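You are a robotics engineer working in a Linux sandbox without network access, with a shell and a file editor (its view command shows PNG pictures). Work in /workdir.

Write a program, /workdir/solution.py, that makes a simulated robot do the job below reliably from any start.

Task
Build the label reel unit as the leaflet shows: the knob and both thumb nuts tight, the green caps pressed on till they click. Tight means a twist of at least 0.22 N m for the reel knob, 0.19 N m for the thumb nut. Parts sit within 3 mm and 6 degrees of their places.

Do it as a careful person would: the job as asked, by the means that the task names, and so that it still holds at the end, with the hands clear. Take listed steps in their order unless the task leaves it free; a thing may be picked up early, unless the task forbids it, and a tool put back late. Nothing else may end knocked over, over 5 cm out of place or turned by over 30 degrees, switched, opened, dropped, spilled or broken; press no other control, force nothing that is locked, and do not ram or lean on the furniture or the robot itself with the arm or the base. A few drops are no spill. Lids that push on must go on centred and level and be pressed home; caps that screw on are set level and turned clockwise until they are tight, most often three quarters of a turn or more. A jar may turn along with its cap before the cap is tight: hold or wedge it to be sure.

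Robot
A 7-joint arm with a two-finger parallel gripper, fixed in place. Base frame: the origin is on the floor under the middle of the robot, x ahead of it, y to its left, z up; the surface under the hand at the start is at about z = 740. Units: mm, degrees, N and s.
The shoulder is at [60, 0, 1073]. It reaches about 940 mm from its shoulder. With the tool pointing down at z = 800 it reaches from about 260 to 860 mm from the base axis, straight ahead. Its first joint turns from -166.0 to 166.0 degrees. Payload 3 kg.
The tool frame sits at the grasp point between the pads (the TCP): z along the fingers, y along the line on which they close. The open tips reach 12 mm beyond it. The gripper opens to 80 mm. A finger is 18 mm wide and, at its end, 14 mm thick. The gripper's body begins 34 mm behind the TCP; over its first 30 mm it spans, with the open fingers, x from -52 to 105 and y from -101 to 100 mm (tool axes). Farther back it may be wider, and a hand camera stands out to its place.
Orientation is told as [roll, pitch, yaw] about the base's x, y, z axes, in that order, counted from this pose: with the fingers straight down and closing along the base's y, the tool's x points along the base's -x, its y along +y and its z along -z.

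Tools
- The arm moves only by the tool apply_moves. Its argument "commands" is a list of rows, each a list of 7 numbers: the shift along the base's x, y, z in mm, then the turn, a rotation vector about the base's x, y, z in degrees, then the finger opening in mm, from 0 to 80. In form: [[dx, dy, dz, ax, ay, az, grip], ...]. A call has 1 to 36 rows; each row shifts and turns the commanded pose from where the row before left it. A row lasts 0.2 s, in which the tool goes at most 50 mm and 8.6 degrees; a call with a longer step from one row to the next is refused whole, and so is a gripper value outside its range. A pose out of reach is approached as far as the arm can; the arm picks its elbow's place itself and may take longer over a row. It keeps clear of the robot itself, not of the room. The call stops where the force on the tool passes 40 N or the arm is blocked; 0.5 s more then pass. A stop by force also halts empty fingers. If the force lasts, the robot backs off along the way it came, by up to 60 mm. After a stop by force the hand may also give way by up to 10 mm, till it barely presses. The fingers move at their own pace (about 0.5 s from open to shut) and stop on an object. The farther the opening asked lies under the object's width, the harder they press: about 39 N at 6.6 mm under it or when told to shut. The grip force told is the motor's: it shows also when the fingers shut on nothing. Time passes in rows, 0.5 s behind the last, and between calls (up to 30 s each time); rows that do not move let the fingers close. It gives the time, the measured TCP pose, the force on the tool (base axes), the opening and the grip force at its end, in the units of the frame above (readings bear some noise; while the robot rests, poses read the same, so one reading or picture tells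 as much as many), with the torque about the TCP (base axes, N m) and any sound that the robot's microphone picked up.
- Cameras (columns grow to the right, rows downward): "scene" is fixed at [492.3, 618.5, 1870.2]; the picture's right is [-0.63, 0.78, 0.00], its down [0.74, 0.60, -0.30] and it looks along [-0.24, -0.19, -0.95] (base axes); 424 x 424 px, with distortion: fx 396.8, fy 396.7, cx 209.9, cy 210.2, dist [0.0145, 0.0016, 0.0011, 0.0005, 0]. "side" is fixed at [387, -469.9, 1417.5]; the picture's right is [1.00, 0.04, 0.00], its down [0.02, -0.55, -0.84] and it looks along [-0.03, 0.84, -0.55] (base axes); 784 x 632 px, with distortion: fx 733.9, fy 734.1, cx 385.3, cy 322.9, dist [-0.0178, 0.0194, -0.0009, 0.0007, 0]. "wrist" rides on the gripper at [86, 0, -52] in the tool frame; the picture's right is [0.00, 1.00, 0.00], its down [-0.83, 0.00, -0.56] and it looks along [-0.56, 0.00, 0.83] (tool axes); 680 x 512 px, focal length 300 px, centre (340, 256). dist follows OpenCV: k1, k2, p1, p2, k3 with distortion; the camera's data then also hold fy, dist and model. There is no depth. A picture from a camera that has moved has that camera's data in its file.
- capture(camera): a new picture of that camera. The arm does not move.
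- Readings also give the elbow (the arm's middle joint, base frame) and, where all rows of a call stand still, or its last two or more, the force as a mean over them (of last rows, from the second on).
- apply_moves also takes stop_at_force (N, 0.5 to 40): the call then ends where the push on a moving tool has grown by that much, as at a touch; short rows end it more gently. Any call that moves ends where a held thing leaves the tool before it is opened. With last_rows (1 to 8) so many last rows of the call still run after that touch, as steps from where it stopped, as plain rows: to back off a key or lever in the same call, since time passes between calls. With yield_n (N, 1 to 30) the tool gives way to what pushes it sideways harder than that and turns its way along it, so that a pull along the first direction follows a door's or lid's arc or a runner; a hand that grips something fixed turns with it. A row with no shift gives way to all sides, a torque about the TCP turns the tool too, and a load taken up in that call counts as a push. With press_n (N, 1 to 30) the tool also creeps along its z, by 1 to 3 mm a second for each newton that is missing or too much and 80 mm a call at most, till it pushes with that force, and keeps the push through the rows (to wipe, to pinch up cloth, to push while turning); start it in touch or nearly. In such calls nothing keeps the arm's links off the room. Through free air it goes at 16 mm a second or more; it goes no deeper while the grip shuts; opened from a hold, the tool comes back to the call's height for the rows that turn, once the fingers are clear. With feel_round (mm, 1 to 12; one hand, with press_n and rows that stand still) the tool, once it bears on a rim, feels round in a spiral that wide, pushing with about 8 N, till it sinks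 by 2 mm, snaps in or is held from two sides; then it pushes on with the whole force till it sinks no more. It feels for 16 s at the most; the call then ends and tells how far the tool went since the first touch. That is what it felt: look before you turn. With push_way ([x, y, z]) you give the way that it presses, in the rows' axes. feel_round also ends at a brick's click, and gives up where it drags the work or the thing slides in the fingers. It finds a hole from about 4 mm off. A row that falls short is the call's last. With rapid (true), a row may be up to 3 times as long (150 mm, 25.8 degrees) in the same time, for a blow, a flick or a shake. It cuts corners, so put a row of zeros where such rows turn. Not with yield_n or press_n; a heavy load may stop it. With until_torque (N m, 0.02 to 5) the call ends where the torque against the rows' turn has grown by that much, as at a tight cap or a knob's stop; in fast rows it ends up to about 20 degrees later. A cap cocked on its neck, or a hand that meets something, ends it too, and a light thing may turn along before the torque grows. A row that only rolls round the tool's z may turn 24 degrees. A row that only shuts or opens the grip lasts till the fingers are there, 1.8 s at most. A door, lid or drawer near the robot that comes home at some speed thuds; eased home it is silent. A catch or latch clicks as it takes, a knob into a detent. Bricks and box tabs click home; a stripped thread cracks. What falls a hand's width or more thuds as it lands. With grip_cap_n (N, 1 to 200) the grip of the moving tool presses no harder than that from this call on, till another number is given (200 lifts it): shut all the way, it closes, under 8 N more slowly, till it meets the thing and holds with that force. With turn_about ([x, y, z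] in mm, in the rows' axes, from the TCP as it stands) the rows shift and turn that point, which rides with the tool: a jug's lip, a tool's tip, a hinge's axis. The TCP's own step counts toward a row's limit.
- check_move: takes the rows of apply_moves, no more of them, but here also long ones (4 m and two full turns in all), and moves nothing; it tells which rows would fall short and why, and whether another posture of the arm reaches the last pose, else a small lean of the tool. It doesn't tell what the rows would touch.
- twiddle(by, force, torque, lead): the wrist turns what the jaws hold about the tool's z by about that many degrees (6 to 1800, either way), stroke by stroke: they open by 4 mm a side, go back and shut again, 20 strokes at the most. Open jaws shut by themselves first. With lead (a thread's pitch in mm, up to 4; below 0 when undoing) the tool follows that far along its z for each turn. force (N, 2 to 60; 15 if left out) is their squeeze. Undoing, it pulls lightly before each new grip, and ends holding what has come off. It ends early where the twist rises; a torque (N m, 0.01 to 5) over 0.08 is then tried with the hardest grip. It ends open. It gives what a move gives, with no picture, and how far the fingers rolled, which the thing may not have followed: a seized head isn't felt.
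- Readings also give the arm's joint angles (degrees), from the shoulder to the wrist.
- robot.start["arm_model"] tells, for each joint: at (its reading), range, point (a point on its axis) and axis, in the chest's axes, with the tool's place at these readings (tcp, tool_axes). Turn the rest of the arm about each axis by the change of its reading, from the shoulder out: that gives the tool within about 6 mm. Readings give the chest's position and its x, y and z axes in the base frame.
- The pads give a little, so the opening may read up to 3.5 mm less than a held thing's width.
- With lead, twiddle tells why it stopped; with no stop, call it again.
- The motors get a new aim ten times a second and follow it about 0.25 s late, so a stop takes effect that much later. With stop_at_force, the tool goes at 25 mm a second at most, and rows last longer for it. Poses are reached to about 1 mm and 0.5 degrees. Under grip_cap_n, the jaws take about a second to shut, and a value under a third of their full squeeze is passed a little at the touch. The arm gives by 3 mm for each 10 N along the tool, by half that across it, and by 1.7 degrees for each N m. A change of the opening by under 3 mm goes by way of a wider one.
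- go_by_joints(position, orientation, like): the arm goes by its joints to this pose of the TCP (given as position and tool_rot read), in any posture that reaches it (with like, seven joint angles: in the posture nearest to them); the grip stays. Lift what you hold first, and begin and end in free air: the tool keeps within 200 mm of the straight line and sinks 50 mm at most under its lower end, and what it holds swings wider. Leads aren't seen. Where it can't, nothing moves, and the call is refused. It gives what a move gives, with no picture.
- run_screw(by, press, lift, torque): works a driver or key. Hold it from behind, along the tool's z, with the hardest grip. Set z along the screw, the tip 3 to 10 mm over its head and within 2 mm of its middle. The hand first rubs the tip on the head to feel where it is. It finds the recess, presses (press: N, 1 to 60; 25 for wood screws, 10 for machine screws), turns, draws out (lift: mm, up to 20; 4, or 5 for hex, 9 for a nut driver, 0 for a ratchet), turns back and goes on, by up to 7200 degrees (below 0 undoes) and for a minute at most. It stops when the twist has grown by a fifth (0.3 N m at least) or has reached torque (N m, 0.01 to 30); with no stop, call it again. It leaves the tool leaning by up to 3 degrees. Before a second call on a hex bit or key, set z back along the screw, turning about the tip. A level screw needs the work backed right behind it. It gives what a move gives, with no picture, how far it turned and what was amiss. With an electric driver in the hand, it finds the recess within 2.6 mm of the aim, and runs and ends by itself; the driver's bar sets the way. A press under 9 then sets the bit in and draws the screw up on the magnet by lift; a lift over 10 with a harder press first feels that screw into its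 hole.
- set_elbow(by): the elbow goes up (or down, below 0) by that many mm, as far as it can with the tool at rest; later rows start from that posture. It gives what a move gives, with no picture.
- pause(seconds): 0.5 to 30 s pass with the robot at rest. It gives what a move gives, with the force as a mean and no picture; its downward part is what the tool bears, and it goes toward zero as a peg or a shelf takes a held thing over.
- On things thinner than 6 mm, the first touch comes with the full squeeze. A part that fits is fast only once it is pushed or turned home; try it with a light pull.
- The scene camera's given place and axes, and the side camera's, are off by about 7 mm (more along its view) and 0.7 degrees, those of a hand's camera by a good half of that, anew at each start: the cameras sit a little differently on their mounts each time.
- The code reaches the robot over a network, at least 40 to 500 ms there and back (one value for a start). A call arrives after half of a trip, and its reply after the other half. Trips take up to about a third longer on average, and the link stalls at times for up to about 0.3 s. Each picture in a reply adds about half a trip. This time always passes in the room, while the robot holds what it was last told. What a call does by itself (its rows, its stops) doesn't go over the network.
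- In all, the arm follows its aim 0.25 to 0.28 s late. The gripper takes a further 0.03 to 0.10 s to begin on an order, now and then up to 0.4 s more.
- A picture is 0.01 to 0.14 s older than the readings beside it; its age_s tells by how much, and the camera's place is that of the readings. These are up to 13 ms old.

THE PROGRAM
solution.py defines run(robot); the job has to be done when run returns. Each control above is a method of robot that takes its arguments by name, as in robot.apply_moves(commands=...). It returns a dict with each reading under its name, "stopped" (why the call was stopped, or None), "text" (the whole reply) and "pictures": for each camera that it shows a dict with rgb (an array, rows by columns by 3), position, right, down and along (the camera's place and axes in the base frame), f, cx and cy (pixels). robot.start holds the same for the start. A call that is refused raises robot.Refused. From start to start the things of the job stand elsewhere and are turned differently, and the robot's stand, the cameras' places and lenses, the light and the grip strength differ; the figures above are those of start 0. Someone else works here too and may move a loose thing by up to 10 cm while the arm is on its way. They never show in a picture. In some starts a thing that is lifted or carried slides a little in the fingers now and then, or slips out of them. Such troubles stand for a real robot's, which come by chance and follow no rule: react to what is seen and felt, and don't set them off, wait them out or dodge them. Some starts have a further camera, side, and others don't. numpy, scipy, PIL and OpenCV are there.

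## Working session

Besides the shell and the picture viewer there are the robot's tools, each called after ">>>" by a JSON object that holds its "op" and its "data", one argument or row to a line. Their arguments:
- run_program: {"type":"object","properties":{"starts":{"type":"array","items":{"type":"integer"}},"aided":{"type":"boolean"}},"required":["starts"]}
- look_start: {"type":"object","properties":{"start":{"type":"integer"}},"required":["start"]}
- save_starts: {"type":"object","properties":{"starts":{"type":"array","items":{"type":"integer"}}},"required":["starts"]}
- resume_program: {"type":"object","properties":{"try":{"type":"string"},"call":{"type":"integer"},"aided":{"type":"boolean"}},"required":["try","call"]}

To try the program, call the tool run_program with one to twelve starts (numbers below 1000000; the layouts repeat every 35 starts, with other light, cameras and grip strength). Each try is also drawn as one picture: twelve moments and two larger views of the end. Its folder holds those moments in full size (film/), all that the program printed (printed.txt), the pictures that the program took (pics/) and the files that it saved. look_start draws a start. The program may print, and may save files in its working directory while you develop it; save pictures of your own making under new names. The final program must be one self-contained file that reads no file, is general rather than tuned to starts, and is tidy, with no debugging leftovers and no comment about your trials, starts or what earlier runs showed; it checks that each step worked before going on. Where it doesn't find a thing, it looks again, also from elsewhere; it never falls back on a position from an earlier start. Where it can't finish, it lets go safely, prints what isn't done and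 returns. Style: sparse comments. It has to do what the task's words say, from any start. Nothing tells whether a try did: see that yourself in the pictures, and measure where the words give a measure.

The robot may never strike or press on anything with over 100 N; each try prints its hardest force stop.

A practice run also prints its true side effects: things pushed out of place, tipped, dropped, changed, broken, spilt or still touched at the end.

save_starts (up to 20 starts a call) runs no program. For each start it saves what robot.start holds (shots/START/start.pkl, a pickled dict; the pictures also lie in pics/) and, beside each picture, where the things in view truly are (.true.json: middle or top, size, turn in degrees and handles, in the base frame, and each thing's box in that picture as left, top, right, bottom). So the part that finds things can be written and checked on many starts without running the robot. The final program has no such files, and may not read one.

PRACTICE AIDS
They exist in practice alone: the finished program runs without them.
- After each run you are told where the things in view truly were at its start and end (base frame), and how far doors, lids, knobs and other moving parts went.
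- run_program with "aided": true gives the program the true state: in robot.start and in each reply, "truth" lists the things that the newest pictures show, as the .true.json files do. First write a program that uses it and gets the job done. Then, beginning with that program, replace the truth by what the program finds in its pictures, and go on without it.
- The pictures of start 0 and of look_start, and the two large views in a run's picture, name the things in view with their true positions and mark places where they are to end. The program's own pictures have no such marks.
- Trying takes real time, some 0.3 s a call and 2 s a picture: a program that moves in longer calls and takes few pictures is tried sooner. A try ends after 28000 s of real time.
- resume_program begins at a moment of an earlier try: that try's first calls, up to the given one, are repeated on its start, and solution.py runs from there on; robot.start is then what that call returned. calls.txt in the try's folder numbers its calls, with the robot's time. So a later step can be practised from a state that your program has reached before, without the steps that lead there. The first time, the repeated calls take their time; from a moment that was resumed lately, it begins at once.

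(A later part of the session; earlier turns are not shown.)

```bash
cd /workdir/dev/src; cat 70_build.py
```

```text
class Seat:
    """A part's place on the plate. The part meets its shaft at height entry and may be let go at height release."""

    def __init__(self, kind, place, height, entry, release=None, yaw=0.0):
        self.kind, self.place, self.height, self.entry, self.yaw = kind, place, height, entry, yaw
        self.release = height if release is None else release


STEPS = (
    Seat(COLLAR, SPINDLE, 0.0, SPINDLE_TOP, 78.0),
    Seat(FLANGE, SPINDLE, 14.0, SPINDLE_TOP, 74.0),
    Seat(ROLL, SPINDLE, 18.0, SPINDLE_TOP, 30.0),
    Seat(FLANGE, SPINDLE, 78.0, SPINDLE_TOP),
    Seat(KNOB, SPINDLE, 107.5, SPINDLE_TOP),
    Seat(PRESSURE, PRESSURE_SHAFT, 2.5, SHAFT_TOP, 6.0),
    Seat(DRIVE, DRIVE_SHAFT, 2.5, SHAFT_TOP, 6.0),
    Seat(SENSOR, np.mean(PINS, axis=0), 0.0, PIN_TOP, yaw=90.0),
    *(Seat(GUIDE, place, 2.5, SHAFT_TOP, 6.0) for place in GUIDE_SHAFTS),
    *(Seat(CAP, place, 67.5, SHAFT_TOP) for place in GUIDE_SHAFTS),
    Seat(BAR, np.mean(POSTS, axis=0), POST_TOP, STUD_TOP),
    *(Seat(NUT, place, 88.0, STUD_TOP) for place in POSTS),
)
# The threaded parts: their pitch, their height when home, and the twists in N m that they need and are given.
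Thread = collections.namedtuple("Thread", "lead home needed given")
THREADS = {KNOB: Thread(1.25, 99.5, 0.22, 0.33), NUT: Thread(1.0, 82.0, 0.19, 0.29)}


class Builder(Worker):
    """Puts the parts in their places."""

    def __init__(self, robot):
        super().__init__(robot)
        self.seated = {}

    def left(self):
        return [seat for seat in STEPS if seat not in self.seated or not self.seated[seat].fitted]

    def point(self, seat, height):
        return self.bench.plate.outward([*seat.place, height])

    def frame(self, seat, height):
        return self.bench.plate.carry(level_frame(*seat.place, height, seat.yaw))

    def height(self):
        return self.bottom()[2] - self.bench.plate.origin[2]

    def approach(self, seat, held, relief):
        """The best yaw for putting the held part in its place and how low the hand can take it, or None."""
        kind, plate, room, options = seat.kind, self.bench.plate, self.planner.room, []
        opening = kind.width([0, 1, 0]) + 10
        for change in np.arange(-180, 180, 15) if kind.round else (0, 180):
            yaw = plate.yaw + seat.yaw + change
            pose = pose_for(held, self.point(seat, seat.release), yaw)
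            if self.arm.reaches(pose) and self.arm.reaches(raised(pose, pose[2] + seat.entry - seat.release + 10)):
                margin = room(relief, pose, opening)
                if margin >= 4:
                    options.append((abs(wrap(yaw - plate.yaw - 90)) / 30 - min(margin, 8), yaw))
        if not options:
            return None
        yaw, lowest = min(options)[1], seat.release
        while lowest > seat.height and room(relief, pose_for(held, self.point(seat, lowest - 2), yaw), opening) >= 4:
            lowest -= 2
        return yaw, max(lowest, seat.height)

    def suits(self, seat, part):
        """Makes the test of whether a hold will do for this seat."""
        relief = self.bench.relief(part)
        approach = by_hold(lambda held: self.approach(seat, held, relief))

        def test(held):
            pitch = pose_for(held, np.zeros(3), 0.0)[4]
            if held.axes[1, 1] < 0.9 or abs(pitch) > 36 or seat.kind in (KNOB, NUT, CAP) and not is_level(held):
                return False
            return approach(held) is not None

        return test

    def insert(self, seat):
        """Lowers the held part on to its shaft, feeling for the way where it catches."""
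        arm, base, held = self.arm, self.bench.plate.origin[2], None
        for _ in range(2):
            if self.held is not held:
                held = self.held
                way = self.approach(seat, held, self.bench.relief(self.part))
                if way is None or not self.suits(seat, self.part)(held):
                    raise Trouble(f"the {seat.kind.name} has shifted in the fingers")
                self.travel(pose_for(held, self.point(seat, seat.entry + 24), way[0]))
                self.check_hold()
        self.centre(self.point(seat, seat.entry + 6))
        lowest = way[1]
        lands = lowest <= seat.height
        for attempt in range(5):
            stop = self.lower(base + lowest - 3 * lands, 2.0 if self.height() > seat.entry - 25 else 3.0, 8.0)
            log("  down", self.bench.plate.inward(self.bottom()), "want", lowest, bool(stop))  #dev
            if not stop or self.height() < lowest + 2.5:
                return
            if attempt == 0 or not lands and attempt < 3:
                arm.press(7, 6, yield_n=1.5)
            else:
                arm.press(8, feel_round=4)
            log("  pressed", self.bench.plate.inward(self.bottom()))  #dev
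            if self.height() < lowest + 2.5 or attempt > 0 and self.height() < seat.entry - 30:
                return
        arm.shift((seat.entry + 15 - self.height()) * UP, 3)
        raise Trouble(f"the {seat.kind.name} does not go on")

    def height_seen(self, seat):
        """The height at which a picture shows the part on its shaft; None if it is not to be seen from any side."""
        kind, heights = seat.kind, np.arange(seat.height - 9 * (seat.kind in THREADS) - 3, seat.entry, 1.0)
        for roll in (None, 0, 90, -80, 170):
            views = self.classified([self.arm.look() if roll is None
                                     else self.look_at(self.point(seat, seat.height + kind.height / 2), 220, roll, 0)])
            scores, _ = colour_match(kind, self.frame(seat, 0), views, heights[:, None] * UP, 1.5)
            fits = [fit_edges(kind, self.frame(seat, start), views, np.diag([0.1, 0.1, 2.0, 0, 0, 0])[:3], (3, 2, 1.5))
                    for start in (heights[scores.argmax()], seat.height)]
            frame, share = max(fits, key=lambda fit: fit[1])
            height = self.bench.plate.inward(frame.origin)[2]
            colour = np.interp(height, heights, scores)
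            log("  seat", seat.height, "seen", height, "share", share, "colour", colour)  #dev
            if colour > 0.08 and share + colour > 0.85:
                return height
        return None

    def reach_round(self, seat, part, height, roll=None):
        """Brings the open fingers round the part that sits on its shaft at this height."""
        arm, kind = self.arm, seat.kind
        held = Frame(kind.hold * UP, FINGERS_DOWN)
        if roll is None:
            way = self.approach(seat, held, self.bench.relief(part))
            if way is None:
                raise Trouble(f"the hand cannot get at the {kind.name}")
            pose = pose_for(held, self.point(seat, height if kind is CAP else max(height, way[1])), way[0])
        else:
            pose = pose_for(held, self.point(seat, height), arm.azimuth(self.point(seat, 0)) + roll)
        part.frame, arm.grip = self.frame(seat, height), min(kind.width([0, 1, 0]) + 14, 80)
        self.travel(raised(pose, pose[2] + 25))
        arm.shift(-25 * UP, 4, stop_at_force=7)
        for _ in range(2):
            if np.linalg.norm(pose[:3] - arm.hand.origin) > 0.9:
                arm.ease_to(Frame(arm.aim.origin + np.clip(pose[:3] - arm.hand.origin, -3, 3), arm.aim.axes))
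        return held

    def clicked(self):
        return self.arm.sounds.rfind("snap") > self.arm.sounds.rfind("pop")

    def press_home(self, seat):
        """Presses the held part down; a cap, till it clicks."""
        if seat.kind is not CAP:
            self.arm.press(8, feel_round=3)
        for force in (10, 14, 18, 22) if seat.kind is CAP else ():
            if not self.clicked():
                self.arm.press(force)
        log("  home", self.clicked(), self.height())  #dev

    def wring(self, thread):
        """Turns the part on, a little at a time, measuring its twist; tells whether it is tight."""
        arm, felt, means = self.arm, [], [0.0]
        start, opening = arm.aim, arm.grip
        arm.squeeze()
        while len(felt) < 34 and max(means) < thread.given:
            arm.spin(2.0)
            felt.append(arm.reply["moment"][2])
            means.append(sum(felt[-3:]) / 3)
        log("  wring", max(means), " ".join(f"{100 * t:.0f}" for t in felt), "|", arm.reply["finger_force"], arm.width, arm.force, arm.reply["joint angles"][6])  #dev
        arm.set_grip(opening)
        if not 0.15 < max(means) < thread.given or np.argmax(means) > len(means) - 7:
            return max(means) >= thread.given
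        # A weak grip slides round the knurl; quick turns then take the part further than slow ones.
        for _ in range(5):
            self.move([start])
            arm.squeeze()
            arm.spin(23.0, 3)
            arm.set_grip(opening)
        log("  quick turns")  #dev
        return max(means) > thread.needed

    def tighten(self, seat, part, height):
        """Screws the part down from where it sits on its thread, and proves its twist."""
        arm, thread = self.arm, THREADS[seat.kind]
        for attempt in range(6):
            self.reach_round(seat, part, height, 0)
            arm.set_grip(arm.grip, grip_cap_n=200)
            turns = 360 * (height - thread.home) / thread.lead + 720
            while turns > 90:
                reply = arm.twiddle(min(turns, 1440), thread.lead)
                state(self, "  twiddle")  #dev
                turns = 0 if reply["stopped"] else turns - max(reply["fingers rolled"], 360)
            arm.shift(30 * UP, 10)
            height = self.height_seen(seat)
            if height is None:
                raise Trouble(f"the {seat.kind.name} is not on its thread")
            if height < thread.home + 1.5:
                arm.raise_elbow()
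                self.reach_round(seat, part, thread.home, 50 + 10 * attempt)
                tight = self.wring(thread)
                arm.shift(30 * UP, 10)
                if tight:
                    return thread.home
        raise Trouble(f"the {seat.kind.name} does not get tight")

    def finish(self, seat, part, height):
        """Takes the part home from this height on its shaft; gives the height at which it ends."""
        if seat.kind in THREADS:
            return self.tighten(seat, part, height)
        for _ in range(3):
            if height is not None and height < seat.height + 3 and (seat.kind is not CAP or self.clicked()):
                return seat.height
            if height is None:
                break
            held = self.reach_round(seat, part, height)
            self.arm.squeeze()
            self.part, self.held = part, held
            self.press_home(seat)
            self.let_go(5)
            height = self.height_seen(seat)
        raise Trouble(f"the {seat.kind.name} does not go home")

    def cornered(self):
        """The parts that the growing unit would put out of the hand's reach, with their seats."""
        bench, plan = self.bench, self.planner.plan
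        future, found = bench.relief(*bench.parts), []
        for seat, following in zip(STEPS, STEPS[1:] + STEPS[:1]):
            for part in bench.parts if following.kind is not seat.kind else ():
                if part.kind is seat.kind and part.upright and not part.missing and seat is not STEPS[0]:
                    later = plan(part, any_hold, future).cost
                    if later > 11 and (later == np.inf or plan(part, any_hold, bench.fixed).cost < later - 6):
                        found.append((plan(part, any_hold, bench.relief(part)).cost, part, seat))
            future.add_part(seat.kind, self.frame(seat, seat.height))
        return [entry[1:] for entry in sorted(found, key=lambda entry: entry[0])]

    def clear_the_way(self):
        """Puts cornered parts aside while the plate is still bare."""
        self.bench.unit = [(seat.kind, self.frame(seat, seat.height)) for seat in STEPS]
        for part, seat in self.cornered():
            log("== aside", part.kind.name, self.bench.plate.inward(part.middle))  #dev
            for _ in range(4):
                try:
                    self.fetch(part, any_hold)
                    self.set_down(self.suits(seat, part))
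                    break
                except Slipped:
                    self.lose()
                except Trouble:
                    log(traceback.format_exc())  #dev
                    self.back_off()
                    break

    def choose(self, seat):
        """The loose part for this seat that is easiest to take; one that may need the bar for a rake goes first."""
        parts = [part for part in self.bench.parts if part.kind is seat.kind and not part.fitted]
        parts = [part for part in parts if not part.missing] or parts[:1]
        parts = [part for part in parts if part.kind is NUT and self.arm.radius(part.middle) > 860] or parts
        return min(parts, key=lambda part: len(parts) > 1
                   and self.planner.plan(part, self.suits(seat, part), self.bench.relief(part)).cost)

    def place(self, seat, part):
        """One go at putting the part on its shaft; tells whether it was let go there."""
        try:
            self.fetch(part, self.suits(seat, part))
            self.arm.sounds = ""
            self.insert(seat)
            if seat.kind is CAP:
                self.press_home(seat)
            self.let_go(5)
            return True
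        except Slipped:
            over_seat = np.linalg.norm((self.bottom() - self.point(seat, 0))[:2]) < 20
            self.lose()
            return over_seat

    def fit(self, seat):
        log("==", seat.kind.name)  #dev
        part, troubles = self.choose(seat), 0
        for _ in range(12):
            try:
                if self.place(seat, part):
                    height = self.height_seen(seat)
                    part.missing = height is None
                    if height is not None:
                        break
            except Trouble as trouble:
                log("  TROUBLE", trouble)  #dev
                troubles += 1
                if troubles > 2:
                    raise
                self.back_off()
                part.doubtful = True
        else:
            raise Trouble(f"the {seat.kind.name} does not stay on")
        part.frame, part.fitted = self.frame(seat, self.finish(seat, part, height)), True
        self.seated[seat] = part
        snapshot(self)  #dev

    def build(self):
        bar, rakes = next(part for part in self.bench.parts if part.kind is BAR), 0
        while self.left():
            try:
                self.fit(self.left()[0])
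            except OutOfReach as trouble:
                rakes += 1
                if rakes > 4 or trouble.part is bar or any(seat.kind is NUT for seat in self.seated):
                    raise
                log("== rake")  #dev
                self.rake(trouble.part, bar)


def run(robot):
    robot = Counted(robot)  #dev
    builder = Builder(robot)
    try:
        builder.survey()
        snapshot(builder)  #dev
        builder.clear_the_way()
        builder.build()
        builder.arm.shift(60 * UP)
        log("ALL DONE")  #dev
    except Exception as trouble:
        log(traceback.format_exc())  #dev
        print(f"Stopped: {trouble}. Not done: " + ", ".join(seat.kind.name for seat in builder.left()))
        with contextlib.suppress(Trouble, robot.Refused):
            builder.back_off()
```

```bash
cd /workdir/dev/src; cat 50_bench.py; sed -n 1,175p 40_parts.py
```

```text
class Relief:
    """How high things stand over each spot of the bench, as a map in the plate's frame."""
    LOW, HIGH, CELL = np.array([-640.0, -420.0]), np.array([860.0, 560.0]), 2.0

    def __init__(self, plate, heights):
        self.plate, self.heights, self.widened = plate, heights, {}

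    def cells(self, points):
        return (self.plate.inward(points)[..., :2] - self.LOW) / self.CELL

    def add(self, corners):
        outline = cv2.convexHull((self.cells(corners) * 16).astype(np.int32))
        mask = cv2.fillConvexPoly(np.zeros(self.heights.shape, np.uint8), outline, 1, shift=4)
        self.raise_to(corners[:, 2].max(), mask > 0)

    def raise_to(self, heights, where=True):
        np.maximum(self.heights, heights, out=self.heights, where=where)
        self.widened = {}

    def under(self, points, margin=0):
        """The greatest height within margin of each point."""
        if margin not in self.widened:
            size = 2 * int(margin / self.CELL) + 1
            self.widened[margin] = cv2.dilate(self.heights, cv2.getStructuringElement(cv2.MORPH_ELLIPSE, (size, size)))
        i, j = np.moveaxis(np.rint(self.cells(points)).astype(int), -1, 0)
        return self.widened[margin][np.clip(j, 0, self.heights.shape[0] - 1), np.clip(i, 0, self.heights.shape[1] - 1)]

    def clearance(self, points, margin):
        return (points[..., 2] - self.under(points, margin)).min(-1)

    def add_part(self, kind, frame):
        for solid in kind.solids:
            self.add(frame.outward(solid.corners()))

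    def hides(self, points, eye):
        path = points[:, None] + np.arange(5.0, 200.0, 3.0)[:, None] * unit(eye - points)[:, None]
        return ((self.under(path) > path[..., 2] + 3) & (path[..., 2] < eye[2])).any(1)


class Bench:
    """What is known of the bench: the plate, what stands round it, and the parts."""
    AREA = ((-450.0, -280.0), (600.0, 380.0))
    TRAY_FLOOR, TRAY_RIM, PEG_TOP, CLUTTER = 5.0, 8.5, 21.0, 45.0

    def __init__(self, plate, views):
        self.plate, self.z, self.parts, self.unit = plate, plate.origin[2] - PLATE_HEIGHT, [], []
        self.colour = self.own_colour(views)
        for view in views:
            view.classify(self.colour)
        self.grid = plate.outward(ground_grid(Relief.LOW, Relief.HIGH, Relief.CELL, -PLATE_HEIGHT))
        self.fixed = Relief(plate, np.full(self.grid.shape[:2], self.z, np.float32))
        self.bare, self.seen = self.mosaic(views, "bench", 0.0)
        self.top = np.zeros(self.bare.shape, np.uint8)
        cv2.fillConvexPoly(self.top, cv2.convexHull(cv2.findNonZero(cv2.erode(
            (self.bare > 0.8).astype(np.uint8), np.ones((5, 5), np.uint8)))), 1)
        self.add_plate()
        self.leaflet = self.add_leaflet()
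        self.add_trays(views)

    def own_colour(self, views):
        """The commonest colour round the plate, as logarithms of red, green and blue."""
        spots = ground_grid((-380, -230), (400, 100), 8.0, -PLATE_HEIGHT).reshape(-1, 3)
        spots = self.plate.outward(spots[(np.abs(spots[:, :2]) > np.add(PLATE_HALF, 20)).any(1)])
        logs = np.log(np.concatenate([view.sample(view.linear, view.project(spots))[view.shows(view.project(spots))]
                                      for view in views]) + 0.002)
        hues, alike = logs - logs[:, 1:2], np.ones(len(logs), bool)
        for _ in range(4):
            alike = np.abs(hues - np.median(hues[alike], axis=0)).max(1) < 0.15
        return np.median(hues[alike], axis=0) + np.median(logs[alike, 1])

    def mosaic(self, views, colour, height):
        """The most that any view shows of a colour at each spot, and how many views show the spot."""
        most, count = np.zeros(self.grid.shape[:2], np.float32), np.zeros(self.grid.shape[:2], int)
        for view in views:
            pixels = view.project(self.grid + height * UP)
            shown = view.shows(pixels)
            most = np.maximum(most, view.sample(view.colours[colour], pixels) * shown)
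            count += shown
        return most, count

    def add_plate(self):
        solids = [block(2 * PLATE_HALF[0], 2 * PLATE_HALF[1], -8, 0), cylinder(6, 0, SPINDLE_TOP, middle=SPINDLE)]
        solids += [block(26, 20, -20, -4, (x, y)) for x in (-105, 105) for y in (-80, 80)]
        solids += [cylinder(4, 0, SHAFT_TOP, middle=place) for place in SHAFTS]
        solids += [cylinder(6, 0, POST_TOP, middle=place) for place in POSTS]
        solids += [cylinder(3, 0, STUD_TOP, middle=place) for place in POSTS]
        solids += [cylinder(3, 0, PIN_TOP, middle=place) for place in PINS]
        for solid in solids:
            self.fixed.add(self.plate.outward(solid.corners()))

    def add_leaflet(self):
        def paint(x, y):
            inside = (np.abs(x) < 214) & (y > 0)
            return np.where(inside, -1.0 * (y < 24), 1.0 * ((np.abs(x) < 234) & (y > -16) & (y < 24)))

        cues = np.where(self.seen > 0, self.bare, 0.5)
        score, foot = best_match(cues, self.grid, paint, 245, np.arange(-30, 31, 1.5))
        if score < 0.15:
            return None
        x, y, _ = np.moveaxis(foot.inward(self.grid), -1, 0)
        heights = np.clip(y + 2.5, 0, 156) * np.tan(np.radians(60)) * (np.abs(x) < 218) * (y < 300)
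        self.fixed.raise_to(self.z + heights)
        return foot

    def add_trays(self, views):
        blue, _ = self.mosaic(views, "tray", 6.0)
        blue *= 1 - self.mosaic(views, "bench", 6.0)[0]
        self.trays = []
        for length, width, pegs in ((220, 70, ()), (212, 62, (-78, -26, 26, 78))):
            def paint(x, y):
                return 1.0 * ((np.abs(x) < length / 2) & (np.abs(y) < width / 2))

            score, tray = best_match(blue, self.grid, paint, 125, np.arange(-90, 90, 6))
            if score < 0.5:
                continue
            _, tray = best_match(blue, self.grid, paint, 125, tray.yaw - self.plate.yaw + np.arange(-4, 4.1, 1))
            self.trays.append(tray)
            blue[paint(*np.moveaxis(tray.inward(self.grid)[..., :2], -1, 0)) > 0] = 0
            solids = [block(length, width, 0, self.TRAY_FLOOR)]
            solids += [block(length, 4, 0, self.TRAY_RIM, (0, side * (width / 2 - 2))) for side in (-1, 1)]
            solids += [block(4, width, 0, self.TRAY_RIM, (side * (length / 2 - 2), 0)) for side in (-1, 1)]
            solids += [cylinder(4, 0, self.PEG_TOP, middle=(x, 0)) for x in pegs]
            for solid in solids:
                self.fixed.add(tray.outward(solid.corners()))

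    def add_clutter(self):
        """Whatever else covers the bench counts as a low obstacle."""
        known = self.relief().under(self.grid, 14) > self.z + 1
        other = ((self.bare < 0.3) & (self.seen > 0) & (self.top > 0) & ~known).astype(np.uint8)
        other = cv2.morphologyEx(other, cv2.MORPH_OPEN, np.ones((15, 15), np.uint8))
        self.fixed.raise_to(self.z + self.CLUTTER, other > 0)

    def relief(self, *without, bare=False):
        """The bench with the parts on it, or with nothing but the parts."""
        relief = Relief(self.plate, np.full_like(self.fixed.heights, self.z) if bare else self.fixed.heights.copy())
        for part in self.parts:
            if part not in without:
                relief.add_part(part.kind, part.frame)
        return relief

    def covers(self, points):
        """Whether the bench top lies under these points."""
        i, j = np.moveaxis(np.rint(self.fixed.cells(points)).astype(int), -1, 0)
        return self.top[np.clip(j, 0, self.top.shape[0] - 1), np.clip(i, 0, self.top.shape[1] - 1)] > 0

    def floor(self, spots):
        """The height of the bench, tray or plate at these spots."""
        heights = self.fixed.under(spots)
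        return np.where(heights < self.z + PLATE_HEIGHT - 1, np.minimum(heights, self.z + self.TRAY_FLOOR),
                        self.z + PLATE_HEIGHT)

    @staticmethod
    def sureness(kind, frame, views, share, relief):
        score, weight = colour_match(kind, frame, views, np.zeros((1, 3)), 2.0, relief)
        return (score[0] + share) / 2 * min(1.0, weight[0] / 0.6) * (score[0] > 0.3)

    def settle(self, kind, frame, views, relief):
        """Refines a rough place of a part, keeping its height and lean: (how sure it is, frame)."""
        shifts = ground_grid((-4.5, -4.5), (5, 5), 1.5, 0.0).reshape(-1, 3)
        spins = not (kind.round and abs(frame.axes[2, 2]) > 0.95)
        trials = []
        for angle in (-4, 0, 4) if spins else (0,):
            trial = kind.about(frame.outward(kind.middle), turn("z", angle) @ frame.axes)
            scores, _ = colour_match(kind, trial, views, shifts, 1.5)
            trials.append((scores.max(), Frame(trial.origin + shifts[scores.argmax()], trial.axes)))
        frame = max(trials, key=lambda trial: trial[0])[1]
        freedom = np.diag([3.0, 3.0, 0.0, 0.0, 0.0, 8.0])[[True, True, False, False, False, spins]]
        frame, share = fit_edges(kind, frame, views, freedom, (3.0, 2.0, 1.5), relief)
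        return self.sureness(kind, frame, views, share, relief), frame

    def identify(self, part, views):
        """Works out how the part lies, from close views of it: (how sure it is, frame)."""
        kind, relief = part.kind, self.relief(part)
        place = np.array([*part.middle[:2], self.floor(part.middle[None])[0]])
        shifts = ground_grid((-15, -15), (16, 16), 3.0, 0.0).reshape(-1, 3)
        rough = []
        for axes in kind.attitudes((0, 14, 38, 65, 90) + ((115, 150, 180) if len(kind.solids) > 1 else ())):
            frame = kind.resting(place, axes)
            scores, _ = colour_match(kind, frame, views, shifts, 2.0, relief)
            rough.append((scores.max(), frame.outward(kind.middle) + shifts[scores.argmax()], axes))
        rough.sort(key=lambda entry: -entry[0])
        flips = [np.eye(3)] if kind.two_way else [np.eye(3), turn("y", 180)]
        standing = next(entry for entry in rough if entry[2][2, 2] > 0.999)
        found = []
        for (_, middle, axes), flip in itertools.product(rough[:5] + [standing], flips):
            freedom = np.diag([3.0, 3.0, 2.0, 8.0, 8.0, 8.0])
            frame, share = fit_edges(kind, kind.about(middle, axes @ flip), views, freedom, (6, 4, 2.5, 1.5), relief)
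            sure = self.sureness(kind, frame, views, share, relief) + 0.3 * mark_match(kind, frame, views)
            corners = frame.outward(kind.corners)
            sure -= 0.03 * max(self.z - 2 - corners[:, 2].min(), 0)
            flat = kind.squared(frame.axes, UP)
            unsupported = len(kind.solids) == 1 and np.ptp(relief.under(frame.outward(kind.skin), 4)) < 1
            if angle_between(flat[2], frame.axes[2]) < (25 if unsupported else 5):
                sure, frame = sure + (0.06 if flat[2, 2] > 0.9 else 0.02), kind.about(frame.outward(kind.middle), flat)
            found.append((sure, frame))
        log("  identify", sorted({(round(float(s), 2), round(angle_between(f.axes[:, 2], UP))) for s, f in found}, reverse=True)[:6].__repr__())  #dev
        sure, frame = max(found, key=lambda entry: entry[0])
        if kind.two_way and frame.axes[2, 2] < 0:
            frame = kind.about(frame.outward(kind.middle), frame.axes @ turn("y", 180))
        return sure, frame

    def search(self, kind, views, fallen, near, without):
        """The likeliest place of a part of this kind that is not yet known: (how sure it is, frame)."""
        relief, others = self.relief(without), self.relief(without, bare=True)
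        stances = kind.attitudes([0] if not fallen else [20] if kind is FLANGE else [90])
        spots = self.plate.outward(ground_grid(*self.AREA, 3.0, -PLATE_HEIGHT).reshape(-1, 3))
        if near is not None:
            spots = spots[np.linalg.norm((spots - near[0])[:, :2], axis=1) < near[1]]

        def free(places):
            room = self.covers(places) & (others.under(places, 5) < self.z + 4.5)
            return room & (self.fixed.under(places) < self.z + (PLATE_HEIGHT + 0.5 if near else self.TRAY_RIM + 1))

        spots = spots[free(spots)]
        spots[:, 2] = self.floor(spots)
        lift = kind.resting(np.zeros(3), stances[0]).outward(kind.middle)
        votes, shown = [], []
        for view in views:
            pixels = view.project(spots + lift)
            shown.append(view.shows(pixels))
            votes.append(view.sample(cv2.blur(view.colours[kind.colour], (7, 7)), pixels) * shown[-1])
        likely = np.sum(votes, 0) > np.maximum(0.45 * np.sum(shown, 0), 0.3)
        spots, shown = spots[likely], np.array(shown)[:, likely]
        _, tiles = np.unique(spots[:, :2] // 48, axis=0, return_inverse=True)
        rough = []
        for tile in np.unique(tiles):
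            here = tiles.ravel() == tile
            middle = spots[here].mean(0)
            chosen = [view for view, sees in zip(views, shown) if sees[here].mean() > 0.5]
            chosen = sorted(chosen, key=lambda view: np.linalg.norm(view.camera.origin - middle))[:4]
            best = (0.2, None, None)
            for axes in stances if chosen else ():
                frame = kind.resting(middle, axes)
                scores, weights = colour_match(kind, frame, chosen, spots[here] - middle, 2.5)
                scores *= np.minimum(1.0, 0.7 + 0.15 * weights)
                if scores.max() > best[0]:
                    best = (scores.max(), Frame(frame.origin + spots[here][scores.argmax()] - middle, axes), chosen)
            if best[1] is not None:
                rough.append(best)
        rough.sort(key=lambda entry: -entry[0])
        found = [self.settle(kind, frame, chosen, relief) for _, frame, chosen in rough[:6]]
        found = [entry for entry in found if free(entry[1].outward([kind.middle]))[0]]
        return max(found, key=lambda entry: entry[0], default=(0.0, None))

    def find(self, kind, views, near=None, without=None, enough=0.55):
        """The frame of a part of this kind, standing or fallen, if the views show one."""
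        sure, frame = self.search(kind, views, False, near, without)
        first = sure  #dev
        if sure < 0.75:
            fallen = self.search(kind, views, True, near, without)
            sure, frame = fallen if fallen[0] > sure + 0.03 else (sure, frame)
        log("  find", kind.name, first, sure, *(() if frame is None else (frame.outward(kind.middle), "FALLEN" * int(frame.axes[2, 2] < 0.9))))  #dev
        return frame if sure > enough else None

    def follow(self, view):
        """Keeps up with the loose parts that have left their places in this view."""
        for part in self.parts:
            if part.fitted or np.linalg.norm(part.middle - view.camera.origin) > 480:
                continue
            score, weight = colour_match(part.kind, part.frame, [view], np.zeros((1, 3)), 2.0, self.relief(part))
            if weight[0] > 0.7 and score[0] > 0.7:
                part.missing = False
            elif weight[0] > 0.7 and score[0] < 0.25:
                log("  gone?", part.kind.name, part.middle, score[0], weight[0])  #dev
                frame = self.find(part.kind, [view], (part.middle, 130), part)
                part.frame, part.missing = frame or part.frame, frame is None
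                part.doubtful |= not part.upright
class Prism:
    """A convex outline drawn out from height low to high, with its rims bevelled."""

    def __init__(self, outline, low, high, bevel=0.5):
        self.outline, self.low, self.high = np.array(outline, float), low, high
        self.bevels = np.broadcast_to(bevel, 2)
        self.sides = np.roll(self.outline, -1, axis=0) - self.outline
        self.normals = unit(np.cross(self.sides, UP))

    def corners(self):
        return np.concatenate([self.outline + self.low * UP, self.outline + self.high * UP])

    def skin(self):
        steps = np.linspace(0, 1, int(np.linalg.norm(self.sides, axis=1).max() / 10) + 1, endpoint=False)
        rim = (self.outline + steps[:, None, None] * self.sides).reshape(-1, 3)
        return np.concatenate([rim + self.low * UP, rim + self.high * UP, 0.5 * rim + self.low * UP])

    def hides(self, points, eye):
        """Whether the prism lies between the points and the eye."""
        normals = np.concatenate([self.normals, [UP, -UP]])
        limits = np.concatenate([(self.normals * self.outline).sum(1), [self.high, -self.low]]) + 0.2
        rate = (eye - points) @ normals.T
        crossing = (limits - points @ normals.T) / np.where(np.abs(rate) < 1e-9, 1e-9, rate)
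        return np.where(rate < 0, crossing, 0).max(1) < np.where(rate >= 0, crossing, 1).min(1)

    def silhouette(self, eye, spacing):
        """Points, tangents and outward ways along the outline that the eye sees."""
        facing = ((eye - self.outline) * self.normals).sum(1) > 0
        starts, spans, ways = [], [], []
        for height, way, bevel in zip((self.low, self.high), (-UP, UP), self.bevels):
            rim = facing != ((eye[2] - height) * way[2] > 0)
            outward = self.normals[rim] + way
            starts.append(self.outline[rim] + height * UP - outward * bevel / 2)
            spans.append(self.sides[rim])
            ways.append(outward)
        upright = facing != np.roll(facing, 1)
        starts.append(self.outline[upright] + (self.low + self.bevels[0]) * UP)
        spans.append(np.tile((self.high - self.low - self.bevels.sum()) * UP, (upright.sum(), 1)))
        ways.append((self.normals + np.roll(self.normals, 1, axis=0))[upright])
        starts, spans, ways = map(np.concatenate, (starts, spans, ways))
        counts = np.maximum(np.linalg.norm(spans, axis=1) // spacing, 1).astype(int)
        index = np.repeat(np.arange(len(counts)), counts)
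        share = (np.arange(len(index)) - np.repeat(np.cumsum(counts) - counts, counts) + 0.5) / counts[index]
        return starts[index] + share[:, None] * spans[index], unit(spans[index]), unit(ways[index])


def cylinder(radius, low, high, bevel=0.5, middle=(0, 0)):
    return Prism(1.003 * radius * circle(32) + [*middle, 0], low, high, bevel)


def block(length, width, low, high, middle=(0, 0)):
    return Prism(np.array([(1, 1, 0), (-1, 1, 0), (-1, -1, 0), (1, -1, 0)]) * [length / 2, width / 2, 0] + [*middle, 0],
                 low, high, 0.2)


class Kind:
    """A sort of part, with its frame in the middle of its underside.

    Its last solid is gripped, at height hold. Holes (x, radius) lie in its top; marks (point, normal, radius)
    are dark openings that tell its top from its bottom. A two-way part is the same either way up.
    """

    def __init__(self, name, count, colour, solids, hold, holes=(), marks=(), two_way=False):
        self.name, self.count, self.colour, self.solids = name, count, colour, solids
        self.hold, self.holes, self.marks, self.two_way = hold, holes, marks, two_way
        self.corners = np.concatenate([solid.corners() for solid in solids])
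        self.height = self.corners[:, 2].max()
        self.radius = np.linalg.norm(self.corners[:, :2], axis=1).max()
        self.middle = self.height / 2 * UP
        self.round = len(solids[0].outline) > 4
        self.skin = np.concatenate([solid.skin() for solid in solids])

    def face(self, ways):
        """The direction nearest to each way in which the part lies flat against a plane."""
        if self.round:
            return unit(ways * np.where(np.abs(ways[..., 2:]) < 0.707, [1, 1, 0], [0, 0, 1]))
        return np.sign(ways) * (np.arange(3) == np.argmax(np.abs(ways), axis=-1)[..., None])

    def squared(self, axes, way):
        """The axes, turned so that the part lies flat against a plane with the normal way."""
        return swing(axes @ self.face(way @ axes), way) @ axes

    def width(self, across):
        face = self.face(np.array(across, float))
        return np.where(face[..., 2] != 0, self.height, np.ptp(face @ self.solids[-1].corners().T, axis=-1))[()]

    def about(self, middle, axes):
        return Frame(middle - axes @ self.middle, axes)

    def resting(self, place, axes):
        """The frame of the part lying with these axes on the point place."""
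        return self.about(place - ((self.corners - self.middle) @ axes[2]).min() * UP, axes)

    def attitudes(self, leans):
        """The part's axes for these leans, in all directions."""
        found = []
        for lean, hinge in itertools.product(leans, "x" if self.round else "xy"):
            period = 180 if lean % 90 == 0 and len(self.solids) == 1 else 360
            steps = int(np.ceil(np.radians(period) * max(self.radius, self.height / 2) / 6))
            steps = 1 if self.round and lean % 180 == 0 else steps
            if lean or hinge == "x":
                found += [turn("z", k * period / steps) @ turn(hinge, lean) for k in range(steps)]
        return found

    def edges(self, eye, spacing, outer_only):
        """Points, tangents and outward ways of the part's outline, or also of the edges within it."""
        pieces = []
        for solid in self.solids:
            points, tangents, ways = solid.silhouette(eye, spacing)
            keep = np.ones(len(points), bool)
            for other in self.solids:
                if other is not solid:
                    keep &= ~other.hides(points, eye)
                    if outer_only:
                        keep &= ~other.hides(points, 2 * points - eye)
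            pieces.append((points[keep], tangents[keep], ways[keep]))
        if not outer_only and eye[2] > self.height + 10:
            for x, radius in self.holes:
                ways = circle(16)
                pieces.append((radius * ways + [x, 0, self.height], np.cross(UP, ways), ways))
        return [np.concatenate(piece) for piece in zip(*pieces)]

    def probes(self, eye, depth):
        """Points that the eye sees just inside the part's outline, just outside it, and well inside it."""
        points, tangents, ways = self.edges(eye, max(self.radius, self.height / 2) / 8, True)
        across = unit(np.cross(tangents, eye - points))
        across *= np.sign((across * ways).sum(1, keepdims=True))
        return points - depth * across, points + depth * across, 0.6 * points + 0.4 * self.middle


COLLAR = Kind("spacer collar", 1, "orange", [cylinder(13, 0, 14)], 15.0, [(0, 7.2)], two_way=True)
FLANGE = Kind("reel flange", 2, "grey", [cylinder(48, 0, 4, 0.8), cylinder(15, 4, 22, 1.3)], 19.5, [(0, 7.3)])
ROLL = Kind("label roll", 1, "cream", [cylinder(29.6, 0, 60)], 58.0, [(0, 16.7)], two_way=True)
KNOB = Kind("reel knob", 1, "black", [cylinder(10, 0, 7.5), cylinder(17.9, 7.5, 21, 1.2)], 18.0, [(0, 4.6)])
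SENSOR = Kind("label sensor", 1, "yellow", [block(18, 40, 0, 46)], 42.0,
              marks=[((9 * side, 0, 33), (side, 0, 0), 5) for side in (-1, 1)]
              + [((0, 11 * side, 0), (0, 0, -1), 3.5) for side in (-1, 1)])
DRIVE = Kind("drive roller", 1, "blue", [cylinder(12.9, 0, 64, 0.3)], 58.0, [(0, 5.0)], two_way=True)
PRESSURE = Kind("pressure roller", 1, "red", [cylinder(10.9, 0, 64, 0.3)], 58.0, [(0, 5.0)], two_way=True)
GUIDE = Kind("guide roller", 2, "grey", [cylinder(9, 0, 64, 0.3)], 58.0, [(0, 5.2)], two_way=True)
CAP = Kind("shaft cap", 2, "green", [cylinder(8, 0, 16.3, (0.4, 2.0))], 15.5, marks=[((0, 0, 0), (0, 0, -1), 4)])
BAR = Kind("bearing bar", 1, "grey", [block(124, 22, 0, 14)], 15.0,
           [(-48.5, 4.5), (-12.75, 5.5), (12.75, 5.5), (48.5, 4.5)], two_way=True)
NUT = Kind("thumb nut", 2, "yellow", [cylinder(7, 0, 4.7), cylinder(13.2, 4.7, 17, 0.8)], 15.5, [(0, 4.2)])
KINDS = (FLANGE, BAR, ROLL, SENSOR, DRIVE, PRESSURE, GUIDE, KNOB, COLLAR, NUT, CAP)


class Part:
    """A part on the bench; it is doubtful when it may be lying in any way, and missing when its place is not known."""

    def __init__(self, kind, frame, grip_offset=0):
        self.kind, self.frame, self.grip_offset = kind, frame, grip_offset
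        self.fitted = self.missing = False
        self.doubtful = not self.upright
        self.failed_grasps, self.doubts = [], 0

    @property
    def middle(self):
        return self.frame.outward(self.kind.middle)

    def convinced(self, sure, enough):
        """Whether a sighting this sure will do; less is asked after each one that did not."""
        self.missing = sure < max(enough - 0.05 * self.doubts, 0.45)
        self.doubts += self.missing
        return not self.missing

    @property
    def upright(self):
        return angle_between(self.frame.axes[:, 2], UP) < 5


def colour_match(kind, frame, views, shifts, depth, relief=None):
    """For each shift of the part: how well its colour fills its outline and ends there, and in how many views."""
    total, weight = np.zeros(len(shifts)), np.zeros(len(shifts))
    for view in views:
```

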